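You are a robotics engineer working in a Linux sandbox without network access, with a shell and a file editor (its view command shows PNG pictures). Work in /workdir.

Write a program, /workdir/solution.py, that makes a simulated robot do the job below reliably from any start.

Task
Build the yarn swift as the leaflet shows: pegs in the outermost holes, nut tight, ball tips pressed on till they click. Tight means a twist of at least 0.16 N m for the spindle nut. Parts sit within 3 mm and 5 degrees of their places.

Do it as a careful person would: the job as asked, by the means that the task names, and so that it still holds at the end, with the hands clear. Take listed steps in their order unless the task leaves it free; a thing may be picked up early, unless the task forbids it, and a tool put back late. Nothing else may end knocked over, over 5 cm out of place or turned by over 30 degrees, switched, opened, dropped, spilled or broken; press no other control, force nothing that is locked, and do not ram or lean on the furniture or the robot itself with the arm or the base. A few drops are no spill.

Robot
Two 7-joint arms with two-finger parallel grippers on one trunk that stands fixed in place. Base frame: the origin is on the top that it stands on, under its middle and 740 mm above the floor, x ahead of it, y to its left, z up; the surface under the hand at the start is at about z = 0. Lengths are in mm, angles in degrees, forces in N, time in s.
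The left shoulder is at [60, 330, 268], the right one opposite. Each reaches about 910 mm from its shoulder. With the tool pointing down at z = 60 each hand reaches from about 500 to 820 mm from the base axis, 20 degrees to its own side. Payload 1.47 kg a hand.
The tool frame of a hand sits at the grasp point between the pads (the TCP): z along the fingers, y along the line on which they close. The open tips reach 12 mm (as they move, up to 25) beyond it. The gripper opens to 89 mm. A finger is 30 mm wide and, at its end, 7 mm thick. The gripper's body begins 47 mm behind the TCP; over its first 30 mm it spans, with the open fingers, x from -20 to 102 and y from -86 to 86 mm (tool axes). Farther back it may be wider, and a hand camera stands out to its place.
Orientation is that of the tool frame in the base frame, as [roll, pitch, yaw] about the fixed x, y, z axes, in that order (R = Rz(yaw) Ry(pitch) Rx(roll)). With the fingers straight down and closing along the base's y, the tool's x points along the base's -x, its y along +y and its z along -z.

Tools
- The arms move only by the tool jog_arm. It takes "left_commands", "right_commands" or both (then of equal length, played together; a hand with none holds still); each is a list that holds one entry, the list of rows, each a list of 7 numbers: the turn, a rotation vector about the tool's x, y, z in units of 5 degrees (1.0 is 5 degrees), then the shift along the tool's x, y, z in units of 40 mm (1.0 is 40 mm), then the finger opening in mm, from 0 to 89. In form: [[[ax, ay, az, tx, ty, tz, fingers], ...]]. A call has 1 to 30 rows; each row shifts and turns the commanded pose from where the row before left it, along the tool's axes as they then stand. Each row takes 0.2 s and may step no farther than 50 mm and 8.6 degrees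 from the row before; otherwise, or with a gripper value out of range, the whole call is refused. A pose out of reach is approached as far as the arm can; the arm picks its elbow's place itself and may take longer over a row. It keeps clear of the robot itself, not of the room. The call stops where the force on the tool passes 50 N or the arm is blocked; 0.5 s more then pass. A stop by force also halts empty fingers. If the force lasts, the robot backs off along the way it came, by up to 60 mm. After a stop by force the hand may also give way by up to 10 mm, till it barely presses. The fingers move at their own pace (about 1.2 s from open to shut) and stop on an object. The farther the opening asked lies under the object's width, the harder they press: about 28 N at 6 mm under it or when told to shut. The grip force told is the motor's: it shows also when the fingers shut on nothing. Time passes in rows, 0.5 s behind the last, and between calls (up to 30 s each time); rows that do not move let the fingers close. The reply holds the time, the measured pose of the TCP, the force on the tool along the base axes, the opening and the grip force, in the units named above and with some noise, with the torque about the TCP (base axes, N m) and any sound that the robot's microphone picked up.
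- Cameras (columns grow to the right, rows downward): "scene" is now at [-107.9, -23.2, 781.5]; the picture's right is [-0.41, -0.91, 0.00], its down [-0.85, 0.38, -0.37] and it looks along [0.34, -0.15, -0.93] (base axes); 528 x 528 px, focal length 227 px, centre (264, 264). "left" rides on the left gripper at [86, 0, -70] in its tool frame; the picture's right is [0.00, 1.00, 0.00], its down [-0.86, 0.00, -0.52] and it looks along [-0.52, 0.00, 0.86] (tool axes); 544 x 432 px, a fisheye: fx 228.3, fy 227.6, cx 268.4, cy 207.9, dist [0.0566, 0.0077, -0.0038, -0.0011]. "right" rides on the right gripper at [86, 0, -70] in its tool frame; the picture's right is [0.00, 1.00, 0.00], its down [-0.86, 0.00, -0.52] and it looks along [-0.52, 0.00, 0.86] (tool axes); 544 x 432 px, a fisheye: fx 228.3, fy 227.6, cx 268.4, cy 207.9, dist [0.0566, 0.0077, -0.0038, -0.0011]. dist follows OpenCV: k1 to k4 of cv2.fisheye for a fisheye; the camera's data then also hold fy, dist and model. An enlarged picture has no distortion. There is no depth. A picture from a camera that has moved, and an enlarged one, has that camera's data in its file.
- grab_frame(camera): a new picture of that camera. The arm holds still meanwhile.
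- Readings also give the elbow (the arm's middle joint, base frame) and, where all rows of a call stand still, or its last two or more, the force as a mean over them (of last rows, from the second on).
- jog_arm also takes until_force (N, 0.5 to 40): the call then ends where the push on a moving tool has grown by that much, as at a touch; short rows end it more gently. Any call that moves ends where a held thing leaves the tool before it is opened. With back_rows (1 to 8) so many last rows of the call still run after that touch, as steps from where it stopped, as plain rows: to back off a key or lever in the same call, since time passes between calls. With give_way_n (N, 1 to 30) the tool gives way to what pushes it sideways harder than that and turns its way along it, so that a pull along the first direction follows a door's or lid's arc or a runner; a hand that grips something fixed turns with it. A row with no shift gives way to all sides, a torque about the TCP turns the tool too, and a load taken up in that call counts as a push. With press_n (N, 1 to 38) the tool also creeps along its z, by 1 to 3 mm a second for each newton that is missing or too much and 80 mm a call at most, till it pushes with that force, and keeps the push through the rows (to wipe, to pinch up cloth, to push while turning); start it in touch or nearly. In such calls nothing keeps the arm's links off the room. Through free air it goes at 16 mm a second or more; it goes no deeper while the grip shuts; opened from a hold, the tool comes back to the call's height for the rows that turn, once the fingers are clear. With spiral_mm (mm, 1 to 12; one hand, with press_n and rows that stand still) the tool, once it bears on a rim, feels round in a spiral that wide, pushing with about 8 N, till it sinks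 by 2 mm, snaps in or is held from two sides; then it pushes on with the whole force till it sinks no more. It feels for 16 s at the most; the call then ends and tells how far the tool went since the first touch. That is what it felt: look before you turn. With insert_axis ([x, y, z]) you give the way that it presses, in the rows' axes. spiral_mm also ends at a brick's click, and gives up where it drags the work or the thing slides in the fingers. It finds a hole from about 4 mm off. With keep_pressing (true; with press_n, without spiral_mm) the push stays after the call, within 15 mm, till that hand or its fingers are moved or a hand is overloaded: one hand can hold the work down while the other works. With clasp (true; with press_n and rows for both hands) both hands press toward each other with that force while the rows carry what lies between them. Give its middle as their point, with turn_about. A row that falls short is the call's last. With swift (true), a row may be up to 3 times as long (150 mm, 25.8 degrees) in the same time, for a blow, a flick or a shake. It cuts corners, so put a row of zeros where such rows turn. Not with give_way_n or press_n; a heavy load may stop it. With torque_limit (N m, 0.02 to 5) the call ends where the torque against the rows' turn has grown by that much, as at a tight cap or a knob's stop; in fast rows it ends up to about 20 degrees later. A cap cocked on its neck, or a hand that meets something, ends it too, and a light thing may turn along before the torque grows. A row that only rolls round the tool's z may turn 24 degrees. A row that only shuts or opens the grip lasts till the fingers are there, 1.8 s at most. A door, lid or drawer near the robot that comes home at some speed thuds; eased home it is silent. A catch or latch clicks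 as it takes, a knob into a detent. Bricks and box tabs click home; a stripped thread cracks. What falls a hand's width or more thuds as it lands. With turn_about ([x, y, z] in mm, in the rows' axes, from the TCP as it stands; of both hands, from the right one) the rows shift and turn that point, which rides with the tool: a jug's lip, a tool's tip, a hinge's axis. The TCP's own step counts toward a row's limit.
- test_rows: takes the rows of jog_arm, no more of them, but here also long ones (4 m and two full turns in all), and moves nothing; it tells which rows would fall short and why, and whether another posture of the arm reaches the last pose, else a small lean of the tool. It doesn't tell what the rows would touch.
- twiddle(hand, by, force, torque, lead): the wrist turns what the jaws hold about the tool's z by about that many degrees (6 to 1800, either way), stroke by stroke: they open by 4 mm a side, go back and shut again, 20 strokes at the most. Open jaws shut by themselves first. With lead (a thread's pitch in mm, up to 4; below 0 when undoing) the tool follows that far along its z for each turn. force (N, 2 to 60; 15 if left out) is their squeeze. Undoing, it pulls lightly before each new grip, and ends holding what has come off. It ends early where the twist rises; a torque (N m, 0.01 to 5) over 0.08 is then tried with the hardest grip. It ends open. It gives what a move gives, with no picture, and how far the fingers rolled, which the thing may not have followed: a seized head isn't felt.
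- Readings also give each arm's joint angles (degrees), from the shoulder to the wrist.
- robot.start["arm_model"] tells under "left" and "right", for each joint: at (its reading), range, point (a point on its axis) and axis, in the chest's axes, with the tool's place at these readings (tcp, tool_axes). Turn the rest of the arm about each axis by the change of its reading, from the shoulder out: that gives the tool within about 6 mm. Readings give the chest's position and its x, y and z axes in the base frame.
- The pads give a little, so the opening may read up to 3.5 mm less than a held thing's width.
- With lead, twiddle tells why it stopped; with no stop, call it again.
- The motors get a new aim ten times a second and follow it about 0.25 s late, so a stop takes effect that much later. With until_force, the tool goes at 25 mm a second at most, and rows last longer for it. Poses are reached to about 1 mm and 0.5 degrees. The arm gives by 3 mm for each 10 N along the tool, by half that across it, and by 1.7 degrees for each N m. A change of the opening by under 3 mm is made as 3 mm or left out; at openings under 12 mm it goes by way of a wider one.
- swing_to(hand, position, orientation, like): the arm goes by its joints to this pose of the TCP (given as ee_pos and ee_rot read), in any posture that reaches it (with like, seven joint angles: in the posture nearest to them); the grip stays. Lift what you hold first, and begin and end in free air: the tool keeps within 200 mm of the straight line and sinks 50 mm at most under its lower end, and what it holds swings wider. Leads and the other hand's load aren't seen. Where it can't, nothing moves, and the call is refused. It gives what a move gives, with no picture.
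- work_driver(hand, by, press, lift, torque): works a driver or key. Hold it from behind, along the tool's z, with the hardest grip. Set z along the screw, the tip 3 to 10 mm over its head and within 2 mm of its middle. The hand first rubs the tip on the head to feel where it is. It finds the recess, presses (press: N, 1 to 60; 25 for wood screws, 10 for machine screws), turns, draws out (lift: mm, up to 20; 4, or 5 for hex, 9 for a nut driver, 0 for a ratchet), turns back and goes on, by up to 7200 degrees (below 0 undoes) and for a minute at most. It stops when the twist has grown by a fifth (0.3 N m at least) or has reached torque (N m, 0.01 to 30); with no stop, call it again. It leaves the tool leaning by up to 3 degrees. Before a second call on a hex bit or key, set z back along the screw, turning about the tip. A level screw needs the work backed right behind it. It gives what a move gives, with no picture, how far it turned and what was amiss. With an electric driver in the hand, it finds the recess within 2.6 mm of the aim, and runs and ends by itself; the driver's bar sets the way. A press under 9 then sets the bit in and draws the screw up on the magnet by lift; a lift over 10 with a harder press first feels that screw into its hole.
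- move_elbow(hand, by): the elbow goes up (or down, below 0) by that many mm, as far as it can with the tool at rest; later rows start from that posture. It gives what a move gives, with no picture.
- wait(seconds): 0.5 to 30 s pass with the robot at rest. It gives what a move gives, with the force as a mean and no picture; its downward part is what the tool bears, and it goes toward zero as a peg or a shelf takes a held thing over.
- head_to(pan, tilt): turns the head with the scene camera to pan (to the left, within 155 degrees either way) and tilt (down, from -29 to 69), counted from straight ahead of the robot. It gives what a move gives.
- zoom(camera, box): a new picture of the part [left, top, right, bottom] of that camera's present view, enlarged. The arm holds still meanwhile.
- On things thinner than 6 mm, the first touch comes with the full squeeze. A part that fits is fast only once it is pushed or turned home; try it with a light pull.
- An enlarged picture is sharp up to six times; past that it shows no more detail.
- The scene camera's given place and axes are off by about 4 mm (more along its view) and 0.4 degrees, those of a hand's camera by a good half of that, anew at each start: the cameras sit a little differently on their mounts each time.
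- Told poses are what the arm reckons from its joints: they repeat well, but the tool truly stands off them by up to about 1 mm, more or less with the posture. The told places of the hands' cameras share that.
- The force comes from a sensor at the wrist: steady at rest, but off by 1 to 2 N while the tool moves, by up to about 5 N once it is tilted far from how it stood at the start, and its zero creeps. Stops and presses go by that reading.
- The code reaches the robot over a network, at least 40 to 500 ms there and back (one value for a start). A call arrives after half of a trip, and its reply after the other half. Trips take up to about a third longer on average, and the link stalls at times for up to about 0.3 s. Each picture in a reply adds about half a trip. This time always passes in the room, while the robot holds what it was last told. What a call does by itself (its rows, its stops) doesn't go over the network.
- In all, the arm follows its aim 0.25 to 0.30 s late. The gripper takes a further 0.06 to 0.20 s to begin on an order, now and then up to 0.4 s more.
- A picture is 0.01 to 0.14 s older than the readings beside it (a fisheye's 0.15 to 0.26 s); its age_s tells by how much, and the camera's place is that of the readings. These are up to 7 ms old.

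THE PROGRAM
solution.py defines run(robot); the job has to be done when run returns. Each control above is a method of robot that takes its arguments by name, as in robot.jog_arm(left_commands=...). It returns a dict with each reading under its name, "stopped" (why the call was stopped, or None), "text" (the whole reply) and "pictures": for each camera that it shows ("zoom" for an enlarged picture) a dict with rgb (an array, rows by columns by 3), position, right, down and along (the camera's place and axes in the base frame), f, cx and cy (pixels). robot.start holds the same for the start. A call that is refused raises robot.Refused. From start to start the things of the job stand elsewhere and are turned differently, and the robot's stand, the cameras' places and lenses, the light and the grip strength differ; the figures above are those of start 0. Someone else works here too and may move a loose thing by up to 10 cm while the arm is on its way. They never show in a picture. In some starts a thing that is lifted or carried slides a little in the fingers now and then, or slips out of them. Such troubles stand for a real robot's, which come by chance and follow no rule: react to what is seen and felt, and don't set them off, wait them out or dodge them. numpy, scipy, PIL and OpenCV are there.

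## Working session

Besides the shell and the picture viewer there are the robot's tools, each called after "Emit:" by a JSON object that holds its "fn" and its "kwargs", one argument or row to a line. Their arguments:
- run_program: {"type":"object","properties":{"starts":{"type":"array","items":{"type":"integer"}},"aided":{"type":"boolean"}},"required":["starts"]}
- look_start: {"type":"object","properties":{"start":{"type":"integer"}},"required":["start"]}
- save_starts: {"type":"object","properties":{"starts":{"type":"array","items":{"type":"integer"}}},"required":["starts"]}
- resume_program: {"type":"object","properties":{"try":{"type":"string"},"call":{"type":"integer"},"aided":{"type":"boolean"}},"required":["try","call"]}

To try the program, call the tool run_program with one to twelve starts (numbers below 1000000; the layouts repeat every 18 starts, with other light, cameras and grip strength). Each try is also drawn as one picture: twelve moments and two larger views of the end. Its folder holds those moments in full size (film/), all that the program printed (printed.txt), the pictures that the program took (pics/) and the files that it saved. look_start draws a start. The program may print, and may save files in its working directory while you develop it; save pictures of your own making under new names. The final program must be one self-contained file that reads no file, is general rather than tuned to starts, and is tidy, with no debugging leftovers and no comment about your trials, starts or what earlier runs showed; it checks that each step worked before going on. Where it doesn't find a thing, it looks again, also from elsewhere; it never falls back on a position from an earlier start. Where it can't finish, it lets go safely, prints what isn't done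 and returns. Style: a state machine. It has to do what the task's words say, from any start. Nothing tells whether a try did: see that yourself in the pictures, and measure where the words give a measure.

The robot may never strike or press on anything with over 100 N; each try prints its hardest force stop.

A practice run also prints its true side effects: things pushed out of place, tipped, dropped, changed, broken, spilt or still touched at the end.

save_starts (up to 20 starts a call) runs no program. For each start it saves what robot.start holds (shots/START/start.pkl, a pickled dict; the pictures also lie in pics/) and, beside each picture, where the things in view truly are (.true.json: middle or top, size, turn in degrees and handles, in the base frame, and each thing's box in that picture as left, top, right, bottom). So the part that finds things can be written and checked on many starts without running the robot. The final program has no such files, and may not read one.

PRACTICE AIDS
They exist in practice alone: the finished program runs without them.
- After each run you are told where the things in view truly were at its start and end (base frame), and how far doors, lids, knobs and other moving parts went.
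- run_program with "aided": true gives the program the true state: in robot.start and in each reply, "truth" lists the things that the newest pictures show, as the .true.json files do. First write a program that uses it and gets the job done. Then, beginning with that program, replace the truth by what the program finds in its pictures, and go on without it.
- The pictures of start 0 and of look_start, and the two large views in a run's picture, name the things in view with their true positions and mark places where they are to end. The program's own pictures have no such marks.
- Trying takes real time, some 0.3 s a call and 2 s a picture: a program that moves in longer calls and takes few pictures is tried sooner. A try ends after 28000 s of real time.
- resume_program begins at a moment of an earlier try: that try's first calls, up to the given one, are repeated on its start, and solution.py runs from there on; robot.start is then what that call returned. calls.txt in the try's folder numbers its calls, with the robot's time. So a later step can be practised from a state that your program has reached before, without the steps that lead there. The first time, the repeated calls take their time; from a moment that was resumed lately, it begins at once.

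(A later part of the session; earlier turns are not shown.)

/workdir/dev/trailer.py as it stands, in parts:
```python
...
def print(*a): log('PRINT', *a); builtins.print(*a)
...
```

```bash
cd /workdir && cat > tmp/jams.py <<'E'
import re,glob,sys
def sq(m): return re.sub(r", 'insert_axis.*?}",'}',re.sub(r'\s+',' ',m).replace('[ ','[').replace(' ]',']').replace('until_force','uf').replace('jog_a','j'))[:150]
for r in sorted(glob.glob('runs/'+sys.argv[1]+'_start*')):
    if r.endswith('60'): continue
    L=open(r+'/log.txt').read().split('\n')
    for i,l in enumerate(L):
        if l.startswith(('STATE thread_on','STATE start_nut')):
            blk=[]
            for m in L[i+1:]:
                if m.startswith('STATE'): break
                blk.append(m)
            if any('spiral' in m or 'TROUBLE' in m for m in blk) or sum('stopped' in m for m in blk)>1:
                print(r[5:],l[6:])
                for m in L[i-2:i]: print('    ',sq(m))
                k=[j for j,m in enumerate(blk) if 'until_force' in m][0]
                for m in blk[k-1:k+3]: print('    ',sq(m))
                print('    ',len(blk)-k,[m for m in blk if 'TROUBLE' in m], [sq(m) for m in L[i+len(blk):i+len(blk)+7] if ' check sup' in m])
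E
python3 tmp/jams.py '03[367]'
```

```text
033_start19 thread_on call 117 built 3 washer
      fit 25 measure_load sup 0.74 n 139 at [277.3 326.5 157.3] d [0. -0.6 -0.] [0. 0. 0.]
      fit 26 measure_seat sup 0.91 n 42 at [277.3 327.1 0.] d [0.1 0. 0.] [0. 0. 0.]
      123 195s j l 2 [277.7 327.5 144.4] [179.9 0.1 -55.7] F [-0.4 0. -0.6] T [0 -8 0] w 31.6 27.9
      124 198s j l 10 {'uf': 8} [278.1 327.3 134.5] [180. 0. -55.7] F [-0.6 0. -0.8] T [0 -11 0] w 31.6 28.2
      125 200s j l 17 {'uf': 6} [278.5 327. 121.3] [180. 0. -55.7] F [-0.5 -0.1 -0.6] T [1 -9 0] w 31.6 28.3 stopped in row 8 (left
      126 201s j l 30 {'uf': 4} [278.5 326.9 121.2] [180. 0. -55.7] F [-1. 0.1 -0.7] T [-3 -14 0] w 31.6 28.1 stopped in row 3 (left
     5 [] [' fit 27 check sup 0.84 n 215 at [277.9 327.8 62.] d [-0.2 0.9 0.] [0. 0. 0.]']
033_start20 thread_on call 190 built 6 washer
      fit 46 measure_load sup 0.86 n 139 at [323.2 -284.7 156.1] d [0. -0.1 -0.6] [0. 0. 0.]
      fit 47 measure_seat sup 1.00 n 42 at [323.8 -285.3 0.] d [0.2 -0.1 0.] [0. 0. 0.]
      194 289s j r 2 [324.3 -284.9 145.8] [-180. -0.1 -44.] F [-0.2 0.2 0.4] T [-4 -4 1] w 31.5 28.0
      195 292s j r 11 {'uf': 8} [324.1 -284.9 135.6] [-180. -0.1 -44.] F [0. 0.8 0.4] T [-12 1 0] w 31.5 28.2
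      196 294s j r 7 {'uf': 6} [324.2 -285.2 121.6] [-180. -0.1 -44.] F [-0.1 0.4 0.6] T [-6 -1 0] w 31.5 27.2 stopped in row 7 (righ
      197 297s j r 10 {'uf': 4} [324.2 -285. 113.4] [-180. -0.1 -44.] F [-0.6 0.8 0.6] T [-8 0 1] w 31.5 27.8 stopped in row 10 (rig
     3 [] [' fit 48 check sup 0.85 n 197 at [324.3 -285.2 88.] d [0.4 0.4 0.] [0. 0. 0.]']
033_start24 thread_on call 57 built 1 foot
      fit 15 measure_load sup 0.70 n 89 at [272.2 -297.1 144.7] d [-0.2 0.5 0.8] [-0.1 1.2 0.3]
      fit 16 measure_load sup 0.96 n 25 at [271.4 -296.7 144.7] d [-0.9 -0.2 0.] [0. 0. 0.]
      61 117s j r 2 [326.1 -336.3 135.] [-179.9 -1.1 -35.6] F [-0.2 0. -1.6] T [-6 -13 2] w 40.0 28.0
      62 120s j r 10 {'uf': 8} [326.4 -336.3 126.3] [-179.9 -1.1 -35.6] F [-0.4 -0.2 -1.7] T [-2 -15 2] w 40.0 27.4
      63 122s j r 30 {'uf': 6} [326.3 -336.4 113.8] [-179.9 -1.1 -35.6] F [-0.3 -0.1 -0.7] T [-3 -6 1] w 40.0 27.4 stopped in row 8 (righ
      64 129s j r 30 {'uf': 4} [326.3 -336.7 77.4] [-179.9 -1.1 -35.6] F [-0.3 0. -1.6] T [-5 -12 1] w 40.0 27.7
     5 [] [' fit 17 check sup 0.95 n 125 at [272. -296.8 0.] d [0.6 0.2 0.] [0. 0. -0.1]']
033_start24 thread_on call 167 built 5 upper arm
      fit 41 measure_load sup 0.68 n 99 at [271.5 -297.5 144.5] d [-0.1 0.6 0.2] [-0.1 0.3 0.3]
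      fit 42 measure_load sup 1.00 n 25 at [270.9 -297.3 144.5] d [-0.6 -0.2 0.] [0. 0. 0.]
      173 320s j r 2 [306.7 -322.7 136.8] [179.9 -0.3 -35.5] F [-0.5 0.1 -1.8] T [-5 -14 1] w 34.0 28.7
      174 323s j r 10 {'uf': 8} [306.7 -322.6 127.2] [179.9 -0.3 -35.5] F [-0.3 0.1 -2.] T [-5 -11 3] w 34.0 28.2
      175 325s j r 11 {'uf': 6} [307.1 -322.6 115.3] [179.9 -0.3 -35.5] F [-0.2 0.2 -1.9] T [-6 -9 2] w 34.0 27.6 stopped in row 8 (righ
      176 330s j r 19 {'uf': 4} [307. -322.7 96.9] [179.9 -0.3 -35.5] F [-0.5 -0.1 0.] T [4 -4 2] w 34.0 27.3 stopped in row 18 (rig
     3 [] [' fit 43 check sup 0.95 n 142 at [271.1 -297.2 70.] d [0.1 -0.4 0.] [0. 0. 0.]']
033_start30 thread_on call 79 built 1 foot
      fit 19 measure_load sup 0.72 n 93 at [249.4 -263.6 141.8] d [0.4 0.3 -3.4] [-0. -1.9 0.1]
      fit 20 measure_load sup 1.00 n 25 at [248.3 -263.1 141.7] d [-1.2 -0.2 -0.] [0. 0. 0.]
      85 147s j r 2 [306.8 -297.6 135.2] [179.9 1.8 -31.2] F [-0.1 -0.1 -1.4] T [-4 -12 0] w 39.9 27.8
      86 150s j r 10 {'uf': 8} [306.1 -297.5 125.2] [179.9 1.8 -31.2] F [0.1 -0.1 -1.5] T [-7 -14 1] w 39.9 27.9
      87 152s j r 30 {'uf': 6} [306.9 -297.3 113.6] [179.9 1.8 -31.2] F [-0.3 0.1 -1.4] T [-6 -15 0] w 39.9 28.0 stopped in row 8 (righ
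      88 154s j r 30 {'uf': 4} [306.8 -297.2 113.4] [179.9 1.8 -31.2] F [0.4 -0.2 -1.5] T [-6 -10 0] w 39.9 27.9 stopped in row 4 (righ
     11 [] [' fit 21 check sup 0.95 n 127 at [244.4 -259.7 0.] d [-4.6 0.2 0.] [0. 0. -0.]']
033_start30 thread_on call 178 built 4 lower arm
      fit 38 measure_load sup 0.71 n 162 at [243.6 -259.5 144.4] d [0. 0.1 0.2] [-0. -0.1 0.1]
      fit 39 measure_load sup 1.00 n 25 at [243.7 -259.7 144.4] d [-0.2 -0.1 -0.] [0. 0. 0.]
      184 309s j r 2 [266.1 -222.1 145.1] [-180. 0.1 58.8] F [0.4 -0.1 -1.4] T [9 2 0] w 33.8 27.5
      185 312s j r 10 {'uf': 8} [266.4 -222.2 135.2] [-180. 0.1 58.8] F [0.3 -0.1 -1.5] T [8 0 -1] w 33.8 28.3
      186 314s j r 14 {'uf': 6} [266.2 -222.7 123.5] [-180. 0.1 58.8] F [0. -0.1 -1.5] T [8 -6 0] w 33.8 27.7 stopped in row 7 (righ
      187 320s j r 27 {'uf': 4} [266.3 -222.1 96.2] [-180. 0.1 58.8] F [0.1 -0.1 -1.5] T [9 -2 0] w 33.8 27.9 stopped in row 26 (rig
     3 [] [' fit 40 check sup 0.75 n 256 at [243.8 -259.4 70.] d [0.4 0.5 0.] [0. 0. 0.1]']
033_start30 thread_on call 207 built 5 upper arm
      fit 45 measure_load sup 0.71 n 86 at [243.4 -260.3 144.3] d [-0. -0.1 -0.2] [-0. 0.2 0.2]
      fit 46 measure_load sup 1.00 n 25 at [243.1 -260.2 144.3] d [-0.3 -0.1 0.] [0. 0. 0.]
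      209 349s j r 2 [282.1 -282.9 136.3] [179.8 -0.3 -31.4] F [0.2 -0.2 -1.1] T [-1 -4 0] w 33.8 27.6
      210 352s j r 10 {'uf': 8} [282.4 -282.9 126.4] [179.9 -0.3 -31.4] F [0.2 0. -1.6] T [-4 -4 0] w 33.8 28.1
      211 354s j r 10 {'uf': 6} [282.4 -282.9 114.1] [179.8 -0.3 -31.4] F [0.1 0. -1.5] T [-4 -6 -1] w 33.8 27.7 stopped in row 7 (righ
      212 359s j r 18 {'uf': 4} [281.8 -283.1 96.2] [179.9 -0.3 -31.4] F [0.2 0.1 -1.4] T [-4 -5 0] w 33.8 27.7 stopped in row 18 (rig
     3 [] [' fit 47 check sup 0.94 n 160 at [244.7 -260.4 70.] d [0.8 0. 0.] [0. 0. -0.1]']
033_start31 thread_on call 121 built 3 washer
      fit 26 measure_load sup 0.78 n 136 at [265.2 243.1 157.] d [-0. 0.2 -0.1] [0. 0. 0.]
      fit 27 measure_seat sup 1.00 n 42 at [265.5 243. 0.] d [-0.1 -0.4 0.] [0. 0. 0.]
      127 213s j l 2 [266.2 242.6 145.5] [180. 0.1 -20.7] F [0. -0.1 0.2] T [3 -1 1] w 31.4 27.8
      128 216s j l 10 {'uf': 8} [266.5 242.6 135.] [180. 0.1 -20.7] F [0.1 0.1 0.6] T [-2 1 1] w 31.4 28.1
      129 218s j l 17 {'uf': 6} [266.6 242.4 121.4] [180. 0.1 -20.7] F [-0.5 0.1 -0.1] T [0 -4 1] w 31.4 28.4 stopped in row 8 (left
      130 219s j l 30 {'uf': 4} [266.7 242.4 121.5] [180. 0.1 -20.7] F [-0.2 0.2 0.5] T [-1 -1 1] w 31.4 28.0 stopped in row 3 (left
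     9 [] [' fit 28 check sup 0.78 n 214 at [266.9 242.4 62.] d [1.5 -0.1 0.] [0. 0. 0.]']
033_start31 thread_on call 160 built 4 lower arm
      fit 35 measure_load sup 0.76 n 169 at [264.7 244.3 144.5] d [-0. 0.1 0.1] [0.1 0.2 -0.1]
      fit 36 measure_load sup 1.00 n 25 at [264.7 244.2 144.5] d [0.1 -0.1 0.] [0. 0. 0.]
      164 260s j l 2 [284.6 201.5 146.1] [179.9 -0.1 -65.6] F [0.1 0. -1.3] T [-9 -2 1] w 34.0 27.8
      165 263s j l 11 {'uf': 8} [284.3 201.3 134.8] [179.9 -0.1 -65.6] F [0.1 0.3 -1.4] T [-11 -2 1] w 34.0 28.2
      166 265s j l 14 {'uf': 6} [284.3 201.8 123.7] [179.9 -0.1 -65.6] F [-0.1 0.2 -1.3] T [-10 -5 0] w 34.0 27.5 stopped in row 7 (left
      167 271s j l 26 {'uf': 4} [284. 201.2 96.7] [179.9 -0.1 -65.6] F [0.1 0.1 -1.2] T [-9 -2 0] w 34.0 28.2 stopped in row 26 (lef
     3 [] [' fit 37 check sup 0.83 n 254 at [265.5 242.5 70.] d [0.4 -0.2 0.] [0. 0. -0.1]']
033_start31 start_nut call 283 built 7 nut
      fit 54 measure_load sup 0.95 n 82 at [265.7 243.5 156.5] d [0. -0.2 -0.3] [0. 0. 0.]
      fit 55 measure_seat sup 0.99 n 42 at [265.7 242.8 0.] d [0.1 -0.2 0.] [0. 0. 0.]
      285 446s j l 2 [266.2 242.2 147.1] [179.9 0.2 -35.8] F [0.2 0. -0.1] T [-1 1 1] w 28.7 27.9
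      286 449s j l 10 {'uf': 8} [266.2 242.6 141.5] [179.9 0.2 -35.8] F [-0.6 0.9 -0.2] T [-7 -1 1] w 28.7 28.1 stopped in row 10 (lef
      287 467s j l 2 {'press_n': 8, 'spiral_mm': 5} [260.6 244.9 131.6] [179.9 -0.6 -35.3] F [-0.4 -6.5 8.4] T [-12 3 0] w 28.7 27.8 the left tool went sin
      288 468s j l 17 {'uf': 3} [260.5 244.9 131.6] [179.9 -0.6 -35.3] F [-0.3 -0.6 0.9] T [1 3 1] w 28.7 27.7 stopped in row 3 (left
     3 [] []
033_start34 thread_on call 155 built 4 lower arm
      fit 33 measure_load sup 0.70 n 179 at [276.5 -234. 145.9] d [-0. 0.2 0.3] [0.1 0. 0.1]
      fit 34 measure_load sup 1.00 n 25 at [276.8 -233.6 145.9] d [0.5 -0.1 0.] [0. 0. 0.]
      159 250s j r 2 [292.1 -192.7 145.2] [-179.9 0.1 69.5] F [-0.1 0. -1.5] T [8 -2 2] w 34.0 27.7
      160 253s j r 11 {'uf': 8} [292.3 -192.6 134.9] [-179.9 0.1 69.5] F [-0.2 0.1 -1.5] T [6 -4 2] w 34.0 27.8
      161 255s j r 14 {'uf': 6} [292.5 -193.1 123.7] [-179.9 0.2 69.4] F [0. 0. -1.6] T [8 -2 0] w 34.0 27.8 stopped in row 7 (righ
      162 261s j r 27 {'uf': 4} [293.1 -192.7 96.2] [-179.9 0.2 69.4] F [-0.2 0.5 0.1] T [1 -1 -1] w 34.0 27.5 stopped in row 26 (rig
     3 [] [' fit 35 check sup 0.72 n 237 at [276.6 -234.8 70.] d [-0.6 -0.1 0.] [0. 0. -0.1]']
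033_start35 thread_on call 56 built 1 foot
      fit 15 measure_load sup 0.60 n 91 at [297.8 203.1 145.5] d [0.1 1.6 -0.] [2.9 -0.7 -0.3]
      fit 16 measure_load sup 0.88 n 25 at [298. 203.1 145.5] d [0.1 -0.1 0.] [0. 0. 0.]
      58 95s j l 2 [365.8 241.5 133.2] [177.2 0.8 31.6] F [0.1 -0.2 -1.3] T [9 -8 -1] w 40.1 28.3
      59 98s j l 11 {'uf': 8} [366.4 240.8 125.9] [177.2 1.6 31.5] F [-1.3 1. 4.6] T [-13 31 -12] w 40.1 28.0
     TROUBLE the foot did not go over the spindle
     PRINT the foot did not go over the spindle
     3 ['TROUBLE the foot did not go over the spindle'] []
033_start35 thread_on call 63 built 1 foot
      fit 17 measure_load sup 0.59 n 88 at [298. 202.7 147.9] d [-0.1 0.7 1.9] [-0. 0.9 -0.2]
      fit 18 measure_load sup 0.96 n 25 at [298.3 202.7 147.9] d [0.2 -0.1 0.] [0. 0. 0.]
      65 103s j l 2 [365.6 240.8 132.9] [176.9 -0.1 31.6] F [0.4 0. -1.] T [5 -4 0] w 40.1 27.9
      66 106s j l 11 {'uf': 8} [365.9 240.4 124.3] [176.9 0.7 31.4] F [-2.1 0.6 4.7] T [-15 30 -11] w 40.1 28.0
     TROUBLE the foot did not go over the spindle
     PRINT the foot did not go over the spindle
     3 ['TROUBLE the foot did not go over the spindle'] []
033_start35 thread_on call 91 built 1 foot
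      fit 23 measure_load sup 0.61 n 91 at [298.8 202.7 145.3] d [0.1 1.3 0.3] [2.9 -0.5 -0.3]
      fit 24 measure_load sup 1.00 n 25 at [299.1 202.7 145.3] d [0.2 -0.2 0.] [0. 0. 0.]
      97 148s j l 2 [365.3 241.3 133.7] [177.2 0.4 31.4] F [0.4 0.1 -1.3] T [6 -3 -1] w 40.1 26.6
      98 151s j l 11 {'uf': 8} [364.8 241. 123.6] [177.2 0.5 31.4] F [-0.5 -0.1 -0.9] T [9 -11 -2] w 40.1 26.7
      99 153s j l 30 {'uf': 6} [365.1 240.6 110.9] [177.2 0.7 31.3] F [-0.2 -0.2 -1.3] T [7 -5 -1] w 40.1 27.4 stopped in row 8 (left
      100 154s j l 30 {'uf': 4} [365.4 240.6 110.7] [177.1 0.7 31.3] F [0. -0.2 -1.3] T [6 -3 -1] w 40.1 26.9 stopped in row 4 (left
     9 [] [' fit 25 check sup 0.62 n 132 at [304.3 202.4 0.] d [0.2 -1.4 0.] [0. 0. 0.6]']
033_start35 thread_on call 173 built 3 washer
      fit 34 measure_load sup 0.81 n 141 at [305.6 202.5 157.9] d [0. 0.1 0.3] [0. 0. 0.]
      fit 35 measure_seat sup 1.00 n 42 at [305.4 202.9 0.] d [0. 0.1 0.] [0. 0. 0.]
      179 272s j l 2 [305.8 203. 143.9] [-180. 0. -14.2] F [0.1 0.1 0.3] T [0 1 0] w 31.7 28.1
      180 275s j l 10 {'uf': 8} [306.2 202.7 133.6] [-180. 0. -14.2] F [0.3 -0.1 0.2] T [3 3 0] w 31.7 27.4
      181 277s j l 17 {'uf': 6} [306.2 202.8 121.2] [-180. 0. -14.2] F [0.3 0.4 0.4] T [-4 3 -1] w 31.7 28.0 stopped in row 8 (left
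      182 284s j l 30 {'uf': 4} [306.6 202.1 87.4] [-180. 0. -14.2] F [0.1 0.3 0.] T [-2 5 -1] w 31.7 27.5 stopped in row 30 (lef
     3 [] [' fit 36 check sup 0.75 n 215 at [305.9 203.1 62.] d [0.5 0.3 0.] [0. 0. 0.]']
033_start35 thread_on call 253 built 5 upper arm
      fit 54 measure_load sup 0.43 n 208 at [300.8 200.7 143.8] d [0.5 0.1 -0.9] [-0. -2.3 -0.1]
      fit 55 measure_load sup 0.96 n 25 at [304.1 202.4 144.] d [3.7 -0.2 0.] [0. 0. 0.]
      255 372s j l 2 [344.8 226.7 135.5] [180. 2.4 30.9] F [0.4 -0.2 -1.2] T [9 -4 -1] w 34.1 27.9
      256 374s j l 11 {'uf': 8} [345. 226.9 133.2] [180. 2.9 30.8] F [0.3 -0.1 0.6] T [3 5 -2] w 34.1 28.1 stopped in row 7 (left
      257 382s j l 2 {'press_n': 8, 'spiral_mm': 5} [344.5 229.7 110.2] [-180. 5.7 31.6] F [0.8 0.2 -0.7] T [5 -5 -1] w 34.1 28.1 the left tool went since 
      258 383s j l 4 {'uf': 6} [344.7 229.6 110.] [-180. 5.7 31.5] F [0.4 0.4 -1.3] T [0 -1 -2] w 34.1 27.4 stopped in row 3 (left
     7 [] [' fit 56 check sup 0.59 n 184 at [301.6 204.7 70.] d [-2.3 3.5 0.] [0. 0. -0.]']
033_start35 start_nut call 357 built 7 nut
      fit 66 measure_load sup 0.76 n 90 at [303.8 204.2 157.5] d [0. 0.1 -0.2] [0. 0. 0.]
      fit 67 measure_seat sup 0.95 n 42 at [303.9 203.3 0.] d [0.2 -0.2 0.] [0. 0. 0.]
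      363 524s j l 2 [303.8 202.5 146.8] [-179.9 0.1 -73.9] F [0.4 0.3 0.] T [-1 4 -1] w 29.5 28.0
      364 527s j l 11 {'uf': 8} [304.1 202.9 139.9] [-179.9 0.1 -73.9] F [0.1 1. -0.1] T [-9 3 -2] w 29.5 28.1 stopped in row 11 (lef
      365 545s j l 2 {'press_n': 8, 'spiral_mm': 5} [300. 199.5 129.5] [-179.6 -0.5 -72.8] F [5.7 -2.7 6.5] T [-9 6 -1] w 29.5 27.9 the left tool went sinc
      366 546s j l 17 {'uf': 3} [299.9 199.7 129.5] [-179.6 -0.5 -72.8] F [0.6 1.1 0.9] T [0 10 -1] w 29.5 27.5 stopped in row 2 (left
     3 [] []
036_start38 thread_on call 192 built 6 washer
      fit 44 measure_load sup 0.99 n 113 at [300.3 -265.5 157.] d [-0. -0.1 0.] [0. 0. 0.]
      fit 45 measure_seat sup 0.98 n 42 at [300.9 -266.2 0.] d [0.4 0.5 0.] [0. 0. 0.]
      194 281s j r 2 [301.2 -266.2 145.2] [-179.9 -0.1 -23.] F [-0.2 -0.2 0.4] T [3 -3 1] w 31.6 28.2
      195 284s j r 11 {'uf': 8} [300.5 -266.3 134.4] [-179.9 0. -23.] F [-0.2 -0.2 0.2] T [3 -4 0] w 31.6 27.8
      196 286s j r 7 {'uf': 6} [301.4 -265.9 121.6] [-179.9 0. -23.] F [0. -0.3 0.5] T [2 -1 1] w 31.6 27.7 stopped in row 7 (righ
      197 288s j r 10 {'uf': 4} [301.7 -265.7 113.5] [-179.9 -0.1 -23.] F [-0.3 -0.3 1.] T [3 -2 0] w 31.6 27.4 stopped in row 10 (rig
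     3 [] [' fit 46 check sup 0.82 n 150 at [301.3 -265.9 88.] d [0.2 0.4 0.] [0. 0. 0.]']
036_start39 start_nut call 253 built 7 nut
      fit 59 measure_load sup 0.82 n 112 at [295.7 363. 156.9] d [0. -0.3 -0.1] [0. 0. 0.]
      fit 60 measure_seat sup 0.91 n 42 at [296.8 362.6 0.] d [0.1 -0.3 0.] [0. 0. 0.]
      257 401s j l 2 [297.3 362.8 146.8] [180. 0. -22.5] F [0.6 -0.5 -0.6] T [6 10 1] w 29.2 28.7
      258 404s j l 10 {'uf': 8} [297.5 363. 140.9] [179.9 0. -22.5] F [0.1 -1.1 -0.2] T [10 8 1] w 29.2 27.9 stopped in row 10 (lef
      259 407s j l 2 {'press_n': 8, 'spiral_mm': 5} [297.3 362.5 131.9] [180. -0.1 -22.6] F [0.8 -1. 0.6] T [10 11 1] w 28.8 27.6 the left tool went since 
      260 408s j l 17 {'uf': 3} [297.3 362.5 131.9] [180. -0.1 -22.6] F [0.5 -0.9 0.3] T [11 9 1] w 28.8 27.6 stopped in row 3 (left
     3 [] []
036_start42 thread_on call 230 built 5 upper arm
      fit 53 measure_load sup 0.72 n 171 at [268.7 -293. 140.9] d [0.7 0. -3.8] [-0. -3. 0.]
      fit 54 measure_load sup 1.00 n 25 at [268.5 -292.9 140.9] d [-0.1 -0.1 -0.] [0. 0. 0.]
      236 404s j r 2 [306.8 -320.7 138.1] [179.8 3.1 -35.8] F [0.1 0.1 -0.9] T [-6 -6 0] w 34.0 27.8
< truncated lines 157-275 >
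...  fit 48 measure_seat sup 1.00 n 42 at [301.5 201.2 0.] d [-0.5 0.2 0.] [0. 0. 0.]
      232 328s j l 2 [302.7 201.1 144.6] [179.9 0.1 -88.3] F [0.2 -0.1 0.] T [3 4 2] w 31.2 28.2
      233 331s j l 11 {'uf': 8} [302.5 201. 138.5] [179.9 0.1 -88.3] F [0. 0.2 0.1] T [1 3 2] w 31.2 28.0 stopped in row 11 (lef
      234 350s j l 2 {'press_n': 8, 'spiral_mm': 5} [301.6 206.7 112.9] [179.8 -0.1 -88.4] F [-5.1 -2.8 7.7] T [2 22 0] w 31.2 27.8 the left tool went sinc
      235 351s j l 3 {'uf': 4} [301.6 207.2 112.9] [179.8 -0.1 -88.4] F [-1.8 -2.9 1.4] T [-4 7 1] w 31.2 28.2 stopped in row 2 (left
     3 [] [' fit 49 check sup 0.80 n 150 at [301.4 206.2 88.] d [-5. -0. 0.] [0. 0. 0.]']
037_start55 thread_on call 53 built 1 foot
      fit 15 measure_load sup 0.88 n 91 at [280.2 331.1 145.3] d [0. 0. 0.6] [-0. -0.1 0.]
      fit 16 measure_load sup 0.96 n 25 at [280.3 331.3 145.3] d [0.2 0.1 0.] [0. 0. 0.]
      55 97s j l 2 [326. 383.8 133.5] [-179.9 0.2 48.9] F [-0.2 -0.2 -1.4] T [10 -9 0] w 40.0 27.8
      56 100s j l 10 {'uf': 8} [326.3 384.2 123.3] [-179.9 0.2 48.9] F [-0.3 0. -1.7] T [8 -10 0] w 40.0 27.1
      57 102s j l 30 {'uf': 6} [326.2 384.2 111.5] [-179.9 0.2 48.9] F [-0.2 0. -1.7] T [9 -9 0] w 40.0 27.2 stopped in row 7 (left
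      58 109s j l 30 {'uf': 4} [325.6 384.4 76.] [-179.9 0.2 48.9] F [0.6 0.6 -1.2] T [7 -6 0] w 40.0 27.8
     5 [] [' fit 17 check sup 0.90 n 127 at [280.4 332. 0.] d [-0.7 0. 0.] [0. 0. -0.3]']
037_start55 thread_on call 104 built 3 washer
      fit 25 measure_load sup 0.94 n 109 at [280.3 330.8 156.2] d [-0. 0.3 -0.2] [0. 0. 0.]
      fit 26 measure_seat sup 0.87 n 42 at [280.5 331.9 0.] d [-0.1 -0. 0.] [0. 0. 0.]
      110 197s j l 2 [281.2 331.9 145.5] [-180. -0.1 34.] F [-0.1 0. -0.4] T [-1 -1 1] w 31.6 28.1
      111 200s j l 11 {'uf': 8} [281.3 332.2 138.6] [-180. -0.1 34.] F [0. 0. -0.2] T [-2 1 0] w 31.6 27.6 stopped in row 11 (lef
      112 206s j l 2 {'press_n': 8, 'spiral_mm': 5} [281.8 332. 86.9] [-179.6 0.6 34.1] F [-0.3 0.2 0.5] T [-4 0 0] w 31.3 27.9 the left tool went since th
      113 207s j l 3 {'uf': 4} [282. 332. 86.9] [-179.6 0.6 34.1] F [-0.3 0.2 0.1] T [-4 -1 0] w 31.3 27.6 stopped in row 3 (left
     3 [] [' fit 27 check sup 0.74 n 151 at [281.9 332.4 62.] d [1.4 -0.4 0.] [0. 0. 0.]']
037_start55 thread_on call 163 built 5 upper arm
      fit 41 measure_load sup 0.84 n 105 at [278.5 330.2 144.8] d [0. 0.1 0.5] [0. -0. 0.]
      fit 42 measure_load sup 1.00 n 25 at [279.2 330.9 144.8] d [1. -0. 0.] [0. 0. 0.]
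      165 280s j l 2 [310.5 366. 136.4] [179.9 -0.1 48.6] F [0. 0. -2.] T [5 -4 0] w 33.9 27.6
      166 283s j l 11 {'uf': 8} [310.4 366.2 126.2] [179.9 -0.1 48.6] F [0.4 0.2 -1.7] T [5 -4 0] w 33.9 28.1
      167 285s j l 11 {'uf': 6} [310.6 366.5 114.6] [-180. -0.1 48.6] F [-0.1 0.1 -1.8] T [4 -6 1] w 33.9 28.2 stopped in row 7 (left
      168 290s j l 19 {'uf': 4} [310.4 366.5 96.1] [179.9 0. 48.6] F [-0.1 -0.1 0.] T [0 0 -1] w 33.9 28.1 stopped in row 18 (lef
     3 [] [' fit 43 check sup 0.85 n 145 at [280. 332.3 70.] d [-0.1 0.7 0.] [0. 0. 0.1]']
037_start56 thread_on call 155 built 4 lower arm
      fit 62 measure_load sup 0.69 n 162 at [296.5 -275.7 145.3] d [0.1 -0.6 -0.1] [0. -0.4 0.]
      fit 63 measure_load sup 1.00 n 25 at [296.5 -275.3 145.3] d [0.3 0.3 -0.] [0. 0. 0.]
      157 268s j r 2 [325. -239.3 144.9] [179.9 0.3 52.1] F [-0.2 -0.4 -1.8] T [13 -7 -1] w 33.9 22.6
      158 271s j r 10 {'uf': 8} [324.7 -239.3 135.3] [179.9 0.3 52.1] F [-0.4 -0.7 -1.5] T [16 -11 -2] w 33.9 23.2
      159 273s j r 14 {'uf': 6} [325.2 -239.7 122.6] [179.9 0.3 52.1] F [-0.3 -0.5 -2.1] T [13 -9 -1] w 33.9 23.3 stopped in row 7 (righ
      160 279s j r 26 {'uf': 4} [324.6 -239.6 95.7] [179.9 0.3 52.1] F [-0.2 -0.5 -0.8] T [12 -9 0] w 33.9 22.8 stopped in row 25 (rig
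     3 [] [' fit 64 check sup 0.81 n 250 at [296.8 -275.3 70.] d [-0.7 0.2 0.] [0. 0. -0.1]']
037_start56 thread_on call 209 built 6 washer
      fit 74 measure_load sup 0.99 n 109 at [297.4 -274.2 156.5] d [0. -0.2 -0.] [0. 0. 0.]
      fit 75 measure_seat sup 1.00 n 42 at [297.5 -275. 0.] d [0.1 0.1 0.] [0. 0. 0.]
      211 355s j r 2 [297.8 -275.2 143.9] [180. -0.1 -37.8] F [-0.8 -0.8 0.1] T [11 -13 0] w 31.6 23.2
      212 358s j r 10 {'uf': 8} [297.8 -275.2 135.5] [180. -0.1 -37.8] F [-0.4 -0.7 -0.4] T [10 -7 0] w 31.6 23.1
      213 360s j r 7 {'uf': 6} [297.8 -275.1 121.7] [180. -0.1 -37.8] F [-1.2 -0.8 0.3] T [11 -12 -1] w 31.6 23.2 stopped in row 7 (righ
      214 361s j r 11 {'uf': 4} [297.9 -275.1 121.7] [180. -0.1 -37.8] F [-1. -0.9 0.4] T [11 -12 0] w 31.6 23.4 stopped in row 2 (righ
     9 ['TROUBLE the washer did not go down to its place'] []
037_start56 thread_on call 222 built 6 washer
      fit 76 measure_load sup 0.98 n 112 at [297.4 -275.2 157.] d [0. -0.1 -0.2] [0. 0. 0.]
      fit 77 measure_seat sup 1.00 n 42 at [297.4 -275.1 0.] d [0.1 0. 0.] [0. 0. 0.]
      226 376s j r 2 [297.9 -274.9 145.5] [180. -0.1 -37.8] F [-0.8 -1. -0.3] T [14 -12 -1] w 31.6 22.7
      227 380s j r 11 {'uf': 8} [298. -274.8 138.5] [180. -0.1 -37.8] F [-0.9 -1.1 0.4] T [13 -7 0] w 31.6 22.5 stopped in row 11 (rig
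      228 384s j r 2 {'press_n': 8, 'spiral_mm': 5} [296.5 -275.1 112.9] [-179.8 -0.2 -37.8] F [-0.9 -0.9 0.6] T [11 -10 -1] w 31.6 23.3 the right tool wen
      229 385s j r 3 {'uf': 4} [297. -275. 112.9] [-179.8 -0.2 -37.8] F [-0.6 -0.9 0.] T [12 -10 -1] w 31.6 22.3 stopped in row 3 (righ
     3 [] [' fit 78 check sup 0.83 n 151 at [297.3 -275. 88.] d [-0.2 0.1 0.] [0. 0. 0.]']
037_start58 thread_on call 165 built 5 upper arm
      fit 41 measure_load sup 0.51 n 84 at [269.4 -294.9 144.4] d [0.2 0.5 0.1] [0. -1.2 -0.]
      fit 42 measure_load sup 1.00 n 25 at [269.3 -295.2 144.4] d [0.1 -0.3 0.] [0. 0. 0.]
      167 251s j r 2 [313.4 -324.8 134.9] [-179.9 1.3 -34.8] F [-0.2 -0.3 -1.9] T [0 -10 1] w 34.1 27.8
      168 254s j r 10 {'uf': 8} [313.1 -325. 125.3] [-179.9 1.2 -34.8] F [-0.4 -0.3 -2.1] T [0 -12 1] w 34.1 27.5
      169 256s j r 10 {'uf': 6} [313.4 -324.7 113.5] [-179.9 1.2 -34.8] F [-0.1 -0.3 -2.] T [2 -8 0] w 34.1 28.1 stopped in row 7 (righ
      170 260s j r 19 {'uf': 4} [313.6 -324.7 95.4] [-179.9 1.2 -34.8] F [-0.4 -0.4 -1.] T [-2 -5 1] w 34.1 27.9 stopped in row 18 (rig
     3 [] [' fit 43 check sup 0.81 n 172 at [273.7 -297.6 70.] d [0.7 -0.2 0.] [0. 0. 0.1]']
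037_start58 thread_on call 189 built 6 washer
      fit 46 measure_load sup 0.92 n 105 at [272.8 -297. 157.4] d [0. -0.4 -0.2] [0. 0. 0.]
      fit 47 measure_seat sup 1.00 n 42 at [273.7 -298.2 0.] d [0.6 1.1 0.] [0. 0. 0.]
      191 286s j r 2 [274. -298. 144.4] [-180. -0.1 -20.4] F [-0.3 -0.2 -0.5] T [3 -4 0] w 30.8 28.3
      192 288s j r 10 {'uf': 8} [273.5 -297.8 134.2] [-180. 0. -20.4] F [0.1 0. -0.6] T [1 1 1] w 30.8 27.8
      193 290s j r 7 {'uf': 6} [273.9 -297.9 121.7] [-180. 0. -20.4] F [-0.5 0. -0.3] T [3 -1 1] w 30.8 28.1 stopped in row 7 (righ
      194 292s j r 10 {'uf': 4} [274. -297.9 121.7] [-180. -0.1 -20.4] F [-0.1 0. -0.1] T [2 0 0] w 30.8 27.8 stopped in row 3 (righ
     8 ['TROUBLE the washer did not go down to its place'] []
037_start59 thread_on call 105 built 3 washer
      fit 25 measure_load sup 0.86 n 117 at [281.4 385.5 155.6] d [0. -0.5 -0.1] [0. 0. 0.]
      fit 26 measure_seat sup 0.98 n 42 at [281.7 385.6 0.] d [0.4 -0.1 0.] [0. 0. 0.]
      109 172s j l 2 [281.3 385.8 145.8] [-180. 0. 30.7] F [0.2 -0.1 0.1] T [2 3 0] w 32.1 26.7
      110 175s j l 11 {'uf': 8} [282. 385.9 139.4] [-180. 0. 30.7] F [0.2 -0.3 0.2] T [4 3 0] w 32.1 27.3 stopped in row 11 (lef
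      111 180s j l 2 {'press_n': 8, 'spiral_mm': 5} [282.5 386.1 88.2] [-179.8 0.5 30.8] F [0.1 -0.3 0.8] T [2 2 0] w 32.1 27.0 the left tool went since th
      112 181s j l 3 {'uf': 4} [282.8 386.2 88.2] [-179.8 0.5 30.8] F [0.1 -0.1 0.6] T [0 3 0] w 32.1 26.7 stopped in row 2 (left
     3 [] [' fit 27 check sup 0.74 n 150 at [283. 386. 62.] d [1.3 -0.3 0.] [0. 0. 0.]']
037_start61 thread_on call 159 built 5 upper arm
      fit 41 measure_load sup 0.62 n 93 at [275. -280.9 145.] d [0.1 -0.7 -0.2] [0. -0.6 0.]
      fit 42 measure_load sup 1.00 n 25 at [275. -280.9 145.] d [0. 0. 0.] [0. 0. 0.]
      165 262s j r 2 [300.6 -241.1 136.] [179.9 0.5 56.9] F [-0.2 -0.1 -1.7] T [6 -6 -1] w 33.9 27.7
      166 265s j r 11 {'uf': 8} [300.8 -241.8 125.8] [179.9 0.5 56.9] F [0.3 0.4 -1.7] T [5 -7 -1] w 33.9 28.0
      167 267s j r 10 {'uf': 6} [300.7 -241.4 113.8] [179.9 0.5 56.9] F [-0.2 0.2 -1.7] T [3 -8 -2] w 33.9 27.8 stopped in row 7 (righ
      168 272s j r 19 {'uf': 4} [300.6 -241.1 95.5] [179.9 0.5 56.9] F [-0.1 0.2 0.1] T [4 -2 -2] w 33.9 27.7 stopped in row 19 (rig
     3 [] [' fit 43 check sup 0.88 n 158 at [275.1 -279.7 70.] d [-0.5 0.6 0.] [0. 0. -0.]']
037_start62 thread_on call 189 built 6 washer
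      fit 46 measure_load sup 0.94 n 107 at [288.7 333.6 156.6] d [0. -0.2 0.3] [0. 0. 0.]
      fit 47 measure_seat sup 1.00 n 42 at [288.7 333.6 0.] d [-0.3 0.3 0.] [0. 0. 0.]
      191 314s j l 2 [288.3 333.5 145.2] [180. 0. -16.3] F [0.2 -0.3 -0.3] T [5 3 -1] w 31.2 27.8
      192 317s j l 11 {'uf': 8} [288.4 333.4 134.5] [180. 0. -16.3] F [0.1 -0.4 -0.3] T [6 2 -2] w 31.2 27.3
      193 320s j l 7 {'uf': 6} [288.5 333.5 121.9] [180. 0. -16.3] F [-0.1 -0.1 -0.2] T [2 2 0] w 31.2 27.5 stopped in row 7 (left
      194 322s j l 11 {'uf': 4} [288.6 333.6 113.7] [180. 0. -16.3] F [-0.3 -0.3 0.7] T [6 8 -1] w 31.2 27.9 stopped in row 11 (lef
     3 [] [' fit 48 check sup 0.81 n 151 at [289.1 333.4 88.] d [0.4 -0. 0.] [0. 0. 0.]']
037_start62 start_nut call 234 built 7 nut
      fit 52 measure_load sup 0.77 n 121 at [287.5 332.7 157.3] d [-0. -0.3 0.3] [0. 0. 0.]
      fit 53 measure_seat sup 0.99 n 42 at [288.5 333.9 0.] d [-0.1 -0.4 0.] [0. 0. 0.]
      238 390s j l 2 [289.4 334.6 146.3] [180. 0.1 28.4] F [0.4 -0.4 -0.7] T [6 6 0] w 29.9 27.8
      239 393s j l 11 {'uf': 8} [289.2 334.4 140.6] [180. 0.1 28.4] F [-0.7 -0.5 -0.4] T [4 -3 0] w 29.9 27.5 stopped in row 11 (lef
      240 395s j l 2 {'press_n': 8, 'spiral_mm': 5} [288.4 334.3 131.6] [180. 0.1 28.4] F [-0.7 -1.3 0.5] T [8 12 1] w 29.9 27.7 the left tool went since t
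      241 397s j l 17 {'uf': 3} [288.6 334.4 131.6] [180. 0.1 28.4] F [0.1 -0.4 0.] T [6 9 1] w 29.9 27.9 stopped in row 5 (left
     3 [] []
037_start63 thread_on call 69 built 1 foot
      fit 19 measure_load sup 0.57 n 92 at [287.6 308.1 144.7] d [0. 0.5 -1.] [0. -0.1 -0.]
      fit 20 measure_load sup 0.80 n 25 at [286.7 308.9 144.7] d [-1.2 -0.1 0.] [0. 0. 0.]
      71 119s j l 2 [330.6 255.8 134.6] [180. 0.1 -49.9] F [0. -0.5 -1.4] T [0 -7 0] w 40.0 25.4
      72 122s j l 10 {'uf': 8} [331.5 255.8 125.5] [180. 0. -49.9] F [0.6 -0.6 -1.3] T [-5 -4 0] w 40.0 25.6
      73 124s j l 30 {'uf': 6} [331.3 255.2 111.8] [180. 0. -49.9] F [-0.2 -0.2 -1.5] T [-6 -10 0] w 40.0 26.0 stopped in row 8 (left
      74 125s j l 30 {'uf': 4} [331.1 255.7 111.2] [180. 0. -49.9] F [0.4 -0.6 -1.5] T [-3 -8 -1] w 40.0 25.5 stopped in row 4 (left
     11 ['TROUBLE the foot did not go down to its place'] []
037_start63 thread_on call 155 built 3 washer
      fit 35 measure_load sup 0.86 n 111 at [286.5 309.3 156.9] d [0. -0.4 -0.8] [0. 0. 0.]
      fit 36 measure_seat sup 0.98 n 42 at [286.6 309.2 0.] d [0.2 -0.2 0.] [0. 0. 0.]
      159 267s j l 2 [286.5 309.8 145.4] [179.9 0. -35.3] F [-0.1 -0.3 -0.1] T [5 -3 2] w 31.5 25.8
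      160 270s j l 11 {'uf': 8} [286.5 309.5 135.5] [179.9 0. -35.3] F [0.1 -0.3 0.] T [5 0 2] w 31.5 25.5
      161 272s j l 17 {'uf': 6} [287.4 309.3 121.9] [179.9 0. -35.3] F [-0.1 0. 0.] T [1 -4 2] w 31.5 25.6 stopped in row 8 (left
      162 279s j l 30 {'uf': 4} [287.4 309.4 88.2] [179.9 0. -35.3] F [0.2 -0.4 0.3] T [7 3 2] w 31.5 26.0 stopped in row 30 (lef
     3 [] [' fit 37 check sup 0.75 n 150 at [286.9 309.9 62.] d [-0.1 0.8 0.] [0. 0. 0.]']
037_start63 thread_on call 185 built 4 lower arm
      fit 44 measure_load sup 0.67 n 172 at [286.1 308.8 144.] d [-0. -0.2 0.] [0. 0. 0.]
      fit 45 measure_load sup 0.92 n 25 at [286. 308.9 144.] d [-0. 0.2 0.] [0. 0. 0.]
      187 311s j l 2 [320.6 337.6 146.6] [179.9 0. 40.] F [-0.1 -0.2 -1.4] T [9 -9 2] w 34.0 26.1
      188 314s j l 11 {'uf': 8} [320.6 337.5 142.7] [179.9 0.4 39.9] F [0.4 -0.7 -0.9] T [16 -4 2] w 34.0 26.5 stopped in row 9 (left
      189 324s j l 2 {'press_n': 8, 'spiral_mm': 5} [316.1 342.1 136.6] [179.7 2.5 40.1] F [-0.1 -0.3 -1.3] T [10 -9 2] w 34.0 25.7 the left tool went sinc
      190 326s j l 14 {'uf': 6} [316.5 342.2 136.2] [179.6 2.7 40.] F [-0.3 -0.1 -1.6] T [8 -12 1] w 34.0 26.2 stopped in row 3 (left
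     12 ['TROUBLE the lower arm did not go down to its place'] []
037_start63 thread_on call 226 built 4 lower arm
      fit 52 measure_load sup 0.64 n 250 at [287.2 309.3 141.5] d [0.4 -0.4 -2.6] [0. -1.8 0.]
      fit 53 measure_load sup 0.92 n 25 at [287.3 309.2 141.5] d [-0. -0.1 -0.] [0. 0. 0.]
      232 380s j l 2 [320.6 338.3 147.5] [-179.9 1.9 39.9] F [0. -0.6 -1.5] T [15 -7 2] w 34.0 26.2
      233 383s j l 11 {'uf': 8} [320.9 338. 143.4] [-179.9 2.2 39.8] F [0.2 -0.4 -1.] T [12 -7 2] w 34.0 25.7 stopped in row 9 (left
      234 389s j l 2 {'press_n': 8, 'spiral_mm': 5} [322.5 338.8 96.9] [-179.7 3. 39.3] F [-0.2 -0.4 -1.4] T [10 -10 2] w 34.0 25.3 the left tool went sinc
      235 390s j l 3 {'uf': 4} [322.8 338.9 96.9] [-179.7 3. 39.2] F [0.4 -0.5 -0.5] T [10 -5 3] w 34.0 25.9 stopped in row 3 (left
     3 [] [' fit 54 check sup 0.82 n 252 at [286.4 309.3 70.] d [-0.1 0.2 0.] [0. 0. 0.1]']
037_start63 start_nut call 324 built 7 nut
      fit 97 measure_load sup 0.83 n 111 at [285.9 309.5 157.5] d [-0. -0.1 -0.4] [0. 0. 0.]
      fit 98 measure_seat sup 0.93 n 42 at [286. 309.5 0.] d [0.1 -0.1 0.] [0. 0. 0.]
      330 531s j l 2 [286. 309.2 146.7] [-180. -0.1 54.7] F [0.1 -0.2 -0.5] T [5 1 1] w 29.2 25.4
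      331 534s j l 11 {'uf': 8} [286.3 309. 140.3] [-180. -0.1 54.7] F [-0.8 -0.1 -0.8] T [5 -5 1] w 29.2 26.0 stopped in row 11 (lef
      332 552s j l 2 {'press_n': 8, 'spiral_mm': 5} [283.8 313.7 129.7] [179.8 -0.1 55.1] F [-2.6 -6. 6.1] T [9 1 0] w 28.8 26.1 the left tool went since t
      333 554s j l 17 {'uf': 3} [283.5 314.1 129.8] [179.6 -0.1 55.] F [0.6 -3. 0.] T [5 -4 1] w 28.8 26.0 stopped in row 3 (left
     3 [] []
037_start65 thread_on call 77 built 2 spacer
      fit 20 measure_load sup 0.95 n 137 at [286.7 254.2 176.2] d [0. -0.2 0.5] [0. 0. 0.]
      fit 21 measure_seat sup 0.96 n 42 at [286.9 254.3 0.] d [0. 0.1 0.] [0. 0. 0.]
      81 132s j l 2 [286.6 254.7 170.2] [179.9 0.2 37.9] F [0.1 0.1 -0.3] T [-2 0 -1] w 37.7 26.8
      82 135s j l 10 {'uf': 8} [286.7 255. 160.] [179.9 0.2 37.9] F [0.3 0.3 0.] T [-5 4 0] w 37.7 28.0
      83 137s j l 30 {'uf': 6} [286.7 255.1 135.7] [179.9 0.2 37.9] F [0.1 0.2 0.4] T [-4 1 0] w 22.4 1.1 stopped in row 10 (left hand): the held thing lef
      84 138s j l 30 {'uf': 4} [286.9 255.1 135.9] [179.8 0.1 37.9] F [-0.2 0.3 0.7] T [-4 -3 -1] w 7.3 28.3 stopped in row 2 (left
     11 ['TROUBLE the spacer did not go down to its place'] []
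```

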